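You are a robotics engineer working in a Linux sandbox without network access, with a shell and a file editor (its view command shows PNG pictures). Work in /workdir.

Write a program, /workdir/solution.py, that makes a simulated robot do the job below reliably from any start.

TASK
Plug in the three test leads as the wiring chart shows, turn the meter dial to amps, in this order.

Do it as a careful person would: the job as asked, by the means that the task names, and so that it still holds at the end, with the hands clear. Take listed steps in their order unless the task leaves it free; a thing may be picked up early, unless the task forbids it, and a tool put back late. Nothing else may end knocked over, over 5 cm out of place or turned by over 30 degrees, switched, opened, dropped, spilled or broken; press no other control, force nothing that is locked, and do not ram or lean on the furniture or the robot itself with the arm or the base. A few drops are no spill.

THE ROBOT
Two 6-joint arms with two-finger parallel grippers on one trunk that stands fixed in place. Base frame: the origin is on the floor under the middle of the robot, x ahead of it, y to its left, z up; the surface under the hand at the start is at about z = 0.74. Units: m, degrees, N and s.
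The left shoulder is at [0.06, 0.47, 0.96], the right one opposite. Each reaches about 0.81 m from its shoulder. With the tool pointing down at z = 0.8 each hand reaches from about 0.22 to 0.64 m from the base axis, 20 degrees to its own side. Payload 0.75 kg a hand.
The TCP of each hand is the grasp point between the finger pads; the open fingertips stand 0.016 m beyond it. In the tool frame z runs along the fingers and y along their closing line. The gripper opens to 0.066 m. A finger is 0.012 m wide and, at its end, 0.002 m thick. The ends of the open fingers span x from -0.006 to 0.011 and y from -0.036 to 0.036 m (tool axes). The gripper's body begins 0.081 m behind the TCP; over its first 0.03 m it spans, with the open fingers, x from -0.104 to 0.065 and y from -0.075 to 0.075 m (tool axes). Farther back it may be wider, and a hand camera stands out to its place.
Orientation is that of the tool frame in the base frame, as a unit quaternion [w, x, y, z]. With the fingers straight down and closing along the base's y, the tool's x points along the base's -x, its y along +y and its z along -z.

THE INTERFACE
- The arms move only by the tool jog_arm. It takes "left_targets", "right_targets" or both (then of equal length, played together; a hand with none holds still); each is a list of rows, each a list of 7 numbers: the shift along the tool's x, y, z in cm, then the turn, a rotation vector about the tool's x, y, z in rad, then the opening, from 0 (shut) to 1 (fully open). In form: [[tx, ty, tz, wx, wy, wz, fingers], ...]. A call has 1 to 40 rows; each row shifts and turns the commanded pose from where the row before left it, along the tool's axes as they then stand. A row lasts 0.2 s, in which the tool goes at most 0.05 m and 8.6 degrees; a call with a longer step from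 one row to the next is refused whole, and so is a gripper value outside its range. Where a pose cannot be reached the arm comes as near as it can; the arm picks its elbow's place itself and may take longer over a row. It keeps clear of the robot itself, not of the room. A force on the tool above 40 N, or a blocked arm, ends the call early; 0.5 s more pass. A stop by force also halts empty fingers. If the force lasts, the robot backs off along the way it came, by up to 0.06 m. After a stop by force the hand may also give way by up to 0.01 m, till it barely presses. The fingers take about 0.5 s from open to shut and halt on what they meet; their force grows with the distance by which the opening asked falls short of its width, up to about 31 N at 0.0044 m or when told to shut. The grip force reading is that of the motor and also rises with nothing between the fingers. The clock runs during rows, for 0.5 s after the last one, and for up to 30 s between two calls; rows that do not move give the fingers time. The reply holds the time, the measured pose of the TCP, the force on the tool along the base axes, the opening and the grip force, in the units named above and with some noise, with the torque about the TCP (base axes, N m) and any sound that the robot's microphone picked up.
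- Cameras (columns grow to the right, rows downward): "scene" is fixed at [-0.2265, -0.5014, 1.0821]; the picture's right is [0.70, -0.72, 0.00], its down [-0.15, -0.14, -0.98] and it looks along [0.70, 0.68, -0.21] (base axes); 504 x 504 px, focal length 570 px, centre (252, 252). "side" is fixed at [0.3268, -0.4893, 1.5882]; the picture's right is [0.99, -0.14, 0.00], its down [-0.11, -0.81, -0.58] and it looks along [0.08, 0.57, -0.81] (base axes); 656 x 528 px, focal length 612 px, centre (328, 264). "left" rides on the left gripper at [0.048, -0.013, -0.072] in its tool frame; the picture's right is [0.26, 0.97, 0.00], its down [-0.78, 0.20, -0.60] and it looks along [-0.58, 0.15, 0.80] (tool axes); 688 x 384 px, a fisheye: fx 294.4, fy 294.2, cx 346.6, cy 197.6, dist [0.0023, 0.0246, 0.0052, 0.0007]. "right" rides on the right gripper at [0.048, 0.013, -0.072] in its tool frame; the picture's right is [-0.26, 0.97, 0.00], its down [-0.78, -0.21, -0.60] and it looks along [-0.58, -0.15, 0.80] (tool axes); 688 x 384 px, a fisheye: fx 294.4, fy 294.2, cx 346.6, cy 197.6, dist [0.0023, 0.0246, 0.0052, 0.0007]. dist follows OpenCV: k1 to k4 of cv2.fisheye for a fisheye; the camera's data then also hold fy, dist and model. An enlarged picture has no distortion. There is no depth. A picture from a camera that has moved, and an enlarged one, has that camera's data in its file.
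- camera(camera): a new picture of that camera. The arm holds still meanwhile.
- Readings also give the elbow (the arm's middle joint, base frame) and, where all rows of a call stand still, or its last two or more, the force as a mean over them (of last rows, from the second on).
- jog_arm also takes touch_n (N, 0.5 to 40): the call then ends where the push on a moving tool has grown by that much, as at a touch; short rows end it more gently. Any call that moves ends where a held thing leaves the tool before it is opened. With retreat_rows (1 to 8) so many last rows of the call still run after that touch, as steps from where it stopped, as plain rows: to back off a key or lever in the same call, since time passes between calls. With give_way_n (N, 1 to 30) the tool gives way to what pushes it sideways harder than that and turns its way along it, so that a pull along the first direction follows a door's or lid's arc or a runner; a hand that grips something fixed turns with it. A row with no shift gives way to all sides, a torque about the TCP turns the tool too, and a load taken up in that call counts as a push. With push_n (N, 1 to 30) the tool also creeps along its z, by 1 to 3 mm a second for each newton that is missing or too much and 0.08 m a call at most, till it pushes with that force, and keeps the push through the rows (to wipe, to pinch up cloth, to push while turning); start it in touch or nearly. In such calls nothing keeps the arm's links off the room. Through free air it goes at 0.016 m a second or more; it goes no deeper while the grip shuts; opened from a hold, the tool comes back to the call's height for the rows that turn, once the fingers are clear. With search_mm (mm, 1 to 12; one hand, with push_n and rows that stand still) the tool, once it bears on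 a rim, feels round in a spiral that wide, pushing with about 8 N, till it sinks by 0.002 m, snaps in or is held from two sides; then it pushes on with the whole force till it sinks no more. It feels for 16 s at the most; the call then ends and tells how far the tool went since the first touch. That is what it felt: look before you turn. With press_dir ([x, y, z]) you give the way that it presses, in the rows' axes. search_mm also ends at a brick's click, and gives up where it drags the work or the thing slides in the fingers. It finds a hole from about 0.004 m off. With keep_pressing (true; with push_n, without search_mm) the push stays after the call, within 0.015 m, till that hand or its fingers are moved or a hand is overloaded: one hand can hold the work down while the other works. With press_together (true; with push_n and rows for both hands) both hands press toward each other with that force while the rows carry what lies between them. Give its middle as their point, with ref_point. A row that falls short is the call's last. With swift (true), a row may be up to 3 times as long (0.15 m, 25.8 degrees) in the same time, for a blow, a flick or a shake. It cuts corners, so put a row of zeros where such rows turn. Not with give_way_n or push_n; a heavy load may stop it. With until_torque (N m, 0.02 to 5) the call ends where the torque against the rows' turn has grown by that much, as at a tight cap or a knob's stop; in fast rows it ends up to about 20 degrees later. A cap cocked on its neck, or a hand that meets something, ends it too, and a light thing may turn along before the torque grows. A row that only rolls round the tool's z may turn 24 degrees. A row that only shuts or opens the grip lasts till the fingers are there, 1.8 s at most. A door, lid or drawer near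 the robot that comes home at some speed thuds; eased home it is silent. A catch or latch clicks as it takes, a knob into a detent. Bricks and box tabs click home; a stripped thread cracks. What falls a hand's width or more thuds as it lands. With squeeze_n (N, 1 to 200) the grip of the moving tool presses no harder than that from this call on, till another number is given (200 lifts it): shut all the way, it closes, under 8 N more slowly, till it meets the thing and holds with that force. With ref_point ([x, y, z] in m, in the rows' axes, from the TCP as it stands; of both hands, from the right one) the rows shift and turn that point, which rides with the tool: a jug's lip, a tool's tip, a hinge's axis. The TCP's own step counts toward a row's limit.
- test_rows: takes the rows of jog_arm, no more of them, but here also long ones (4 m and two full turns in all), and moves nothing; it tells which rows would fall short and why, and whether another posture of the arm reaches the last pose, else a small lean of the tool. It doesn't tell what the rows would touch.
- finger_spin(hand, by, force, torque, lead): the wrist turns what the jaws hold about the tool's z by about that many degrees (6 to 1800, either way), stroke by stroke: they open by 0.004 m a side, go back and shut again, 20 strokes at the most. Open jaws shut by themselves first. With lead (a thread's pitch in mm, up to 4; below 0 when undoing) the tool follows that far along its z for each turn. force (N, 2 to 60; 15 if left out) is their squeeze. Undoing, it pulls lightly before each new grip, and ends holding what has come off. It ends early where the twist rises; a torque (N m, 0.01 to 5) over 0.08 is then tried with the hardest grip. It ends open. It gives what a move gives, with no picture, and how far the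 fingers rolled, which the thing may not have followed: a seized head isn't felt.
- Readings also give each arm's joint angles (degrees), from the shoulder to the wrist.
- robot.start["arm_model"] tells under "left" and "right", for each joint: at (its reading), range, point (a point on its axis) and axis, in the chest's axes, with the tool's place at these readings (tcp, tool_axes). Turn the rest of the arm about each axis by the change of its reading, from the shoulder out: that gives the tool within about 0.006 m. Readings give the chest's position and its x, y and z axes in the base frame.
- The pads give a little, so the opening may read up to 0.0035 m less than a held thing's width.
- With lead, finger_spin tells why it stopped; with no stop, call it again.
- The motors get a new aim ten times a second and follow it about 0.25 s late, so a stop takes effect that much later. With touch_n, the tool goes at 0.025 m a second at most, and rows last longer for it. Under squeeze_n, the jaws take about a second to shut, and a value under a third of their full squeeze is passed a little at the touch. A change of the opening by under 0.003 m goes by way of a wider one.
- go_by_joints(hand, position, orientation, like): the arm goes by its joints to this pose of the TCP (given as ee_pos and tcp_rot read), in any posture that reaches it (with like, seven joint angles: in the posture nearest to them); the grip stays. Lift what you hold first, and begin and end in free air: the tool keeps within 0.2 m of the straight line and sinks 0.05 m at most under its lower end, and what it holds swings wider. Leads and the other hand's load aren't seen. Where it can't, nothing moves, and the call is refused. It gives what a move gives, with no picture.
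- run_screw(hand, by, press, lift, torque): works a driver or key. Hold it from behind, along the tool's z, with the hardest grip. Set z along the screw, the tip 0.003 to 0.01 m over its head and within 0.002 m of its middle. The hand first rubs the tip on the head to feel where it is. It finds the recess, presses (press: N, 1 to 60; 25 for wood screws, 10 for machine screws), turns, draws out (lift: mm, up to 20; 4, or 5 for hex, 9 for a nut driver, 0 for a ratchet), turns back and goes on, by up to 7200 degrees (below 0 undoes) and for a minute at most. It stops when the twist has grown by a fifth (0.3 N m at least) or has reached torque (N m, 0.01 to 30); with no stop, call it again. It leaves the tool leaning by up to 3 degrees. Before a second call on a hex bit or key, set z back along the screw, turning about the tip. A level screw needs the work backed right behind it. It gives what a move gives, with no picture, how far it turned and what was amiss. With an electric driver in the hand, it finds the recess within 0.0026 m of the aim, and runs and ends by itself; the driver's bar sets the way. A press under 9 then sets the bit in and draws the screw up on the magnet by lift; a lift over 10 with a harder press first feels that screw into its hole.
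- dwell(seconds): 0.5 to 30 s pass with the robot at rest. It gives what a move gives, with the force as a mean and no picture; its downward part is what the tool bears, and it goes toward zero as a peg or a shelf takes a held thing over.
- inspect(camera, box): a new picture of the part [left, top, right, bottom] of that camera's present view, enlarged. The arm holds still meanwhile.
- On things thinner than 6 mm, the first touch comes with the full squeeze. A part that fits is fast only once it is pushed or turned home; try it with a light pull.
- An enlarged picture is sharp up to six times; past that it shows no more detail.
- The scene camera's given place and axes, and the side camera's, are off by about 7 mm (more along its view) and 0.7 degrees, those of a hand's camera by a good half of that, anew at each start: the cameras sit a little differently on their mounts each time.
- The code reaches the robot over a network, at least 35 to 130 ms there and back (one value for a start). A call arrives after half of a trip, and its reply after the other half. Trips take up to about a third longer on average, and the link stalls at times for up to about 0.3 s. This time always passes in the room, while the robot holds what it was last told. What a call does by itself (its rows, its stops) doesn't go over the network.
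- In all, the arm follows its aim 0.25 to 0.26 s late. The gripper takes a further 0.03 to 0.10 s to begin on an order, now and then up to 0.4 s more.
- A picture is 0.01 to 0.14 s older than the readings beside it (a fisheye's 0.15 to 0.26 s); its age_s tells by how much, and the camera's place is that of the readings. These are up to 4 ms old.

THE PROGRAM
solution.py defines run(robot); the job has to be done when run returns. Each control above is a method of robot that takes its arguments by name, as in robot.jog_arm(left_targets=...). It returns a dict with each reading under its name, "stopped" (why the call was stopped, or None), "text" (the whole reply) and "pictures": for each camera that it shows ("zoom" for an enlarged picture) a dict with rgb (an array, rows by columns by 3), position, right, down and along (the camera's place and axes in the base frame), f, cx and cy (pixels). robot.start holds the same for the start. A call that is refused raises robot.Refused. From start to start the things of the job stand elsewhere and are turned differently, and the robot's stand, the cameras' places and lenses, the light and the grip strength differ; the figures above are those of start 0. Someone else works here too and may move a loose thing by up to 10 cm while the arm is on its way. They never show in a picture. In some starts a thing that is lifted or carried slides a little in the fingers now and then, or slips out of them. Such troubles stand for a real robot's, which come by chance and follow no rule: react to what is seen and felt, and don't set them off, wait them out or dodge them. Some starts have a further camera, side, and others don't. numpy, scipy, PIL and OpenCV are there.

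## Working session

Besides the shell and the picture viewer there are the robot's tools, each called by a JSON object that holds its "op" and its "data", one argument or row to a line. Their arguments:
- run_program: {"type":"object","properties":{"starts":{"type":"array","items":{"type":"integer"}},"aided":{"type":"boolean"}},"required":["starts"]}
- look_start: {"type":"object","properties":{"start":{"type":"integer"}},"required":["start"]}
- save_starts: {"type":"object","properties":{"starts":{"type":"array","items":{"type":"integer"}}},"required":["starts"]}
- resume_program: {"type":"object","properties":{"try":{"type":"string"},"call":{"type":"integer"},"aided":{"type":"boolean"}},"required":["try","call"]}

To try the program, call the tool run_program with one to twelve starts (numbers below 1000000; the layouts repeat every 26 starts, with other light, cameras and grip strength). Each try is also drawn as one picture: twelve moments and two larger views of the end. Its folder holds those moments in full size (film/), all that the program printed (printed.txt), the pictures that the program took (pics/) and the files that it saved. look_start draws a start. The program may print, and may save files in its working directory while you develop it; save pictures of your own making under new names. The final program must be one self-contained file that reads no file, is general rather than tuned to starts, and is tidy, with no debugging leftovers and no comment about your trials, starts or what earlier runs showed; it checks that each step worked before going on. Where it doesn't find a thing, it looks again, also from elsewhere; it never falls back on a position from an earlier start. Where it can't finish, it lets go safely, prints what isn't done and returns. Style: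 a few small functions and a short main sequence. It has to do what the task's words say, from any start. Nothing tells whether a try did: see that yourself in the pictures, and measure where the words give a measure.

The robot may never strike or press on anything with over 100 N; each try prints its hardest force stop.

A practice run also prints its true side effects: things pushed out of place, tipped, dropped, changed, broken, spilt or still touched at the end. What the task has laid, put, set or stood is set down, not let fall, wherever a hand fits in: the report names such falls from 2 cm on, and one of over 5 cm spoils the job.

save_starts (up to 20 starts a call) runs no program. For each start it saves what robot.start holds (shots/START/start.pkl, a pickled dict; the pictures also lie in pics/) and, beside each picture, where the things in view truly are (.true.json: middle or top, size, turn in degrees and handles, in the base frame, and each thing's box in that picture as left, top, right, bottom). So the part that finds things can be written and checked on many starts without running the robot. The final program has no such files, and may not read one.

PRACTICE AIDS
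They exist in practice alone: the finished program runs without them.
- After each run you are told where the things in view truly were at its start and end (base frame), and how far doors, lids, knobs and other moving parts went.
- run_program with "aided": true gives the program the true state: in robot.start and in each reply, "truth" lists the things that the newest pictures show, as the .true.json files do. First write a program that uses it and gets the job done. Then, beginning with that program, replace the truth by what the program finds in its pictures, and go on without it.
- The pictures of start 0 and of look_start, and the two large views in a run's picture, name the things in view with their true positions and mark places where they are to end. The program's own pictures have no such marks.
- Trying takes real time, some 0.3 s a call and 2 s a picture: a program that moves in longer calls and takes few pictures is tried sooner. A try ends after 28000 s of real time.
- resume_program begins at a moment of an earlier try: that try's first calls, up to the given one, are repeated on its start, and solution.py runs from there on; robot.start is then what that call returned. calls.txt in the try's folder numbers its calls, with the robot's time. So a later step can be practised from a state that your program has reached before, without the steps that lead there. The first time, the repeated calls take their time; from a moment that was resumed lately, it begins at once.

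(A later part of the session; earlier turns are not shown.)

View /workdir/v/o.png

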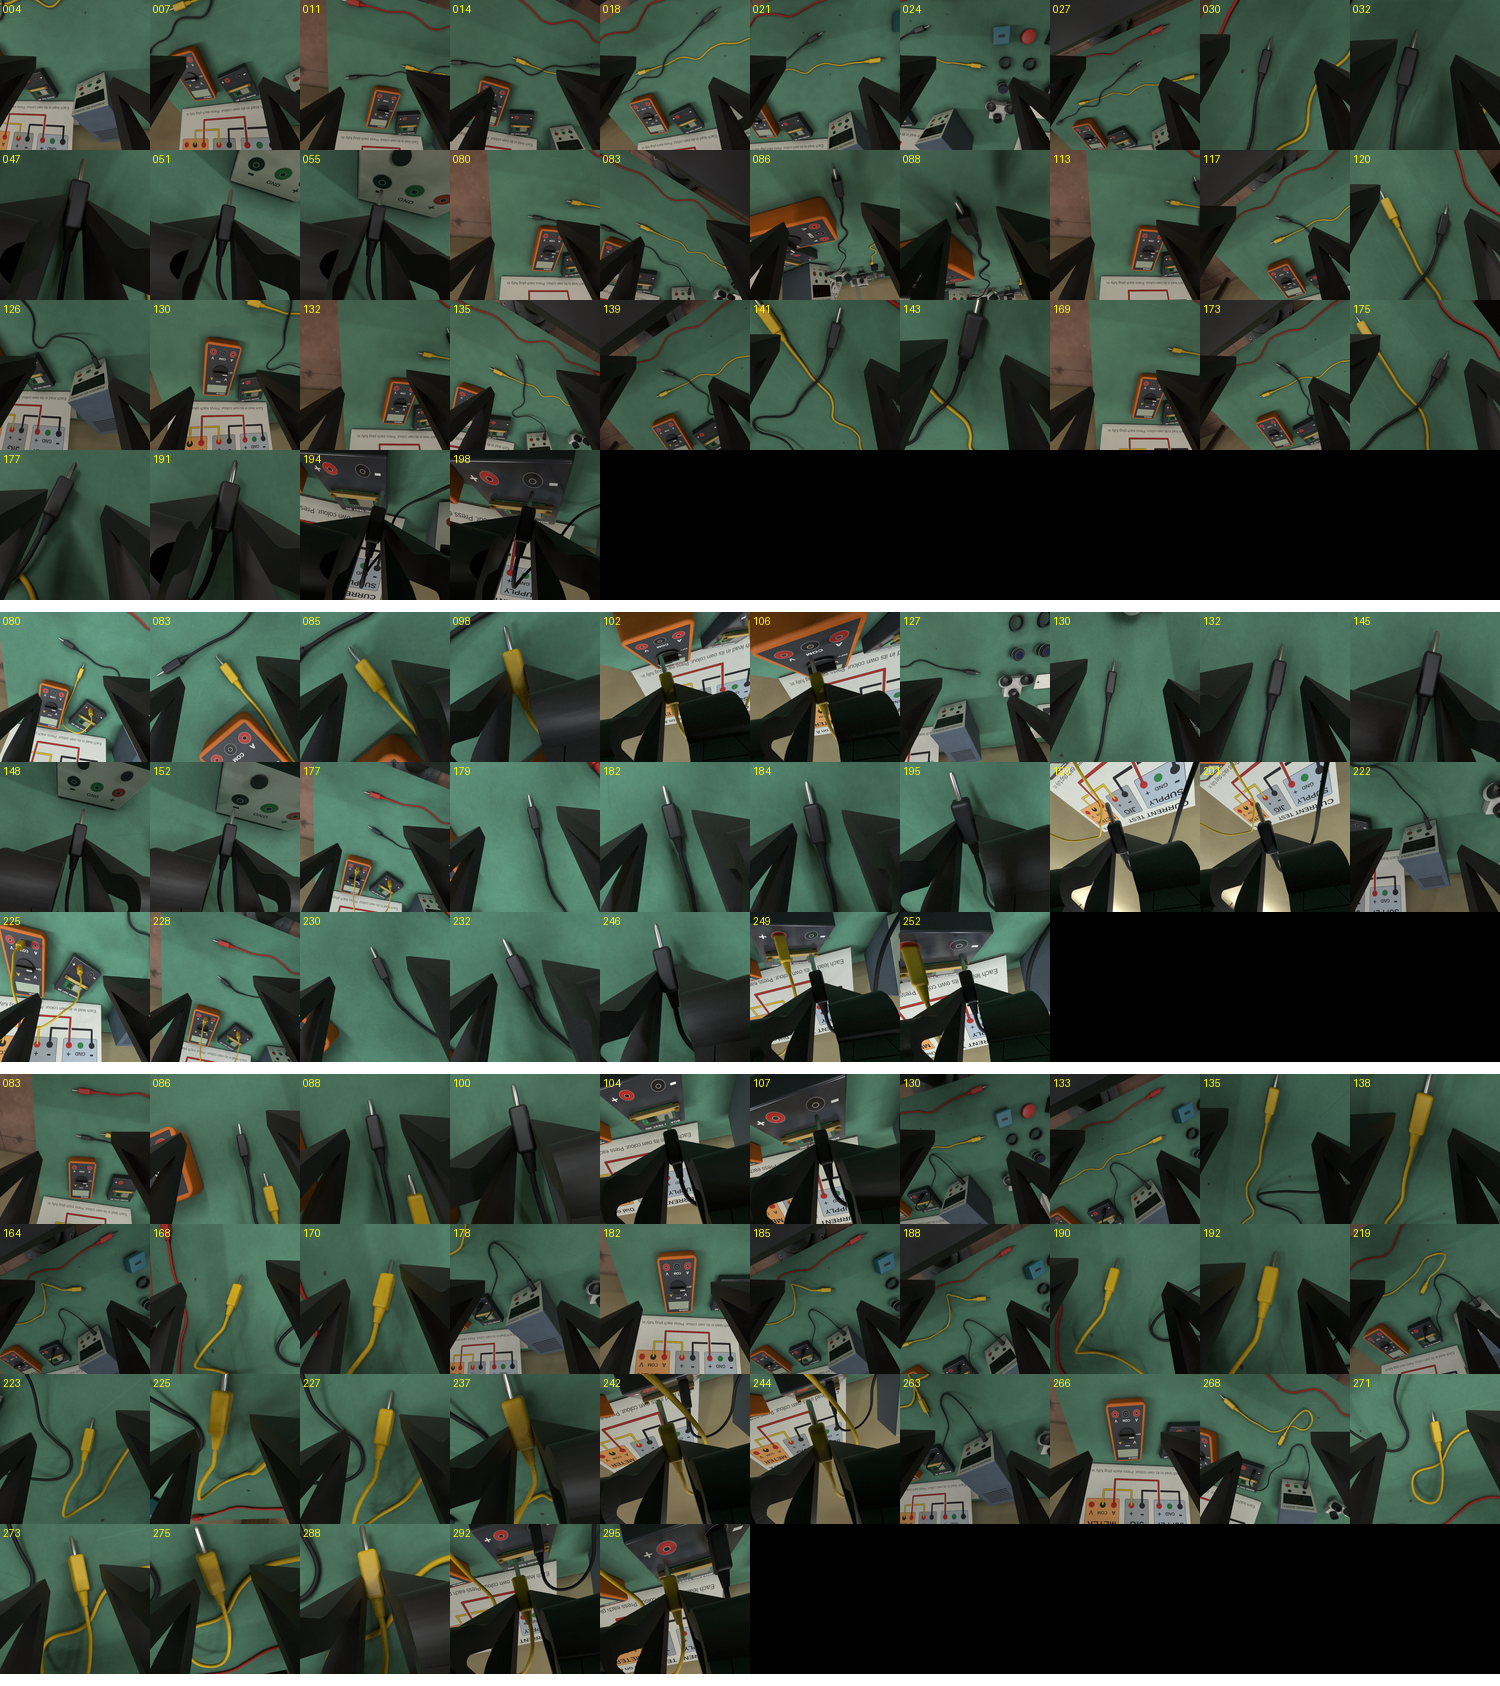

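View /workdir/runs/058_start337/film.png

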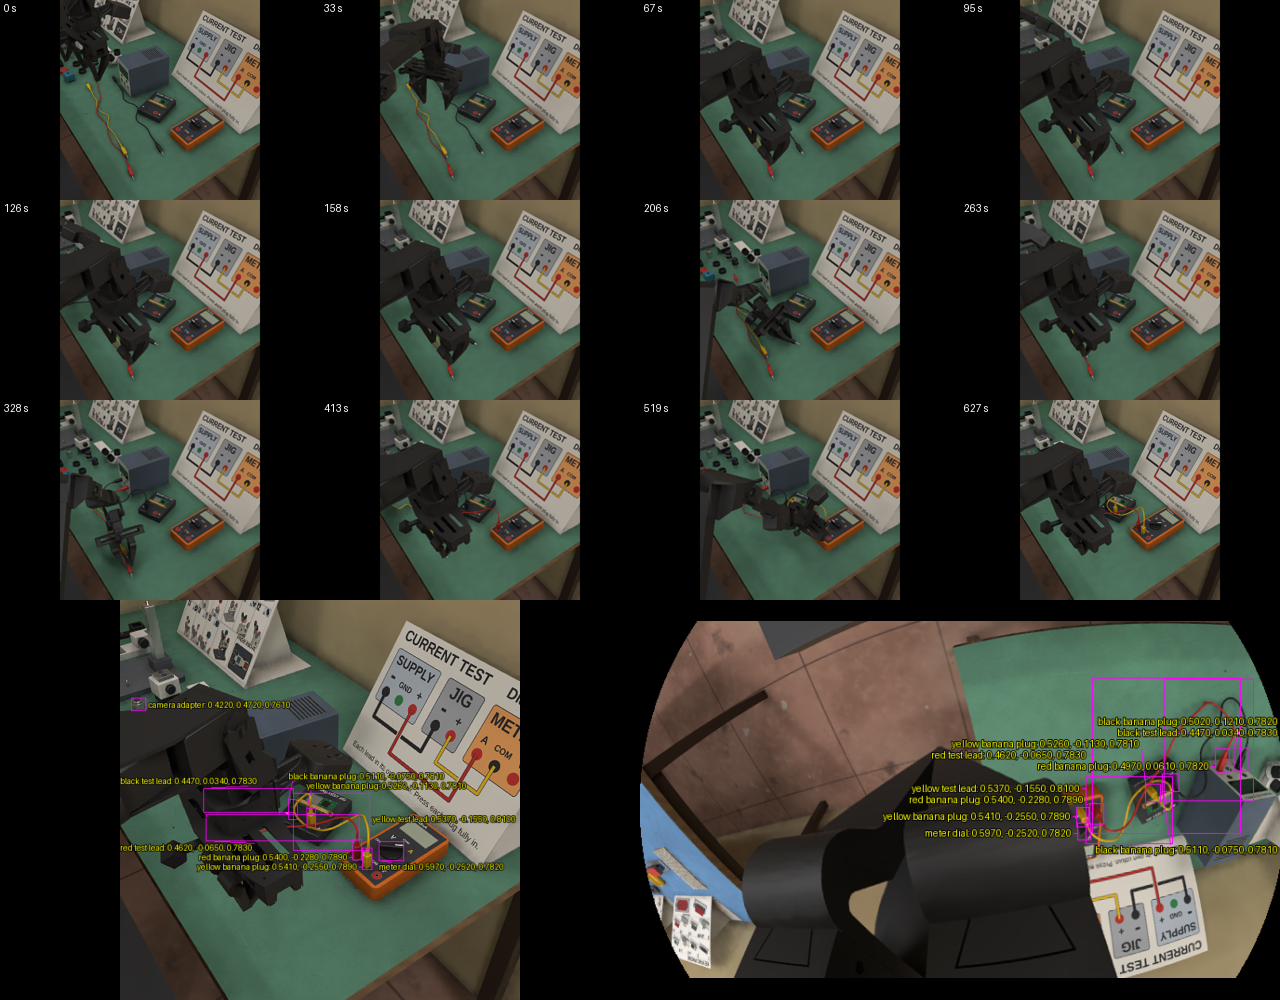

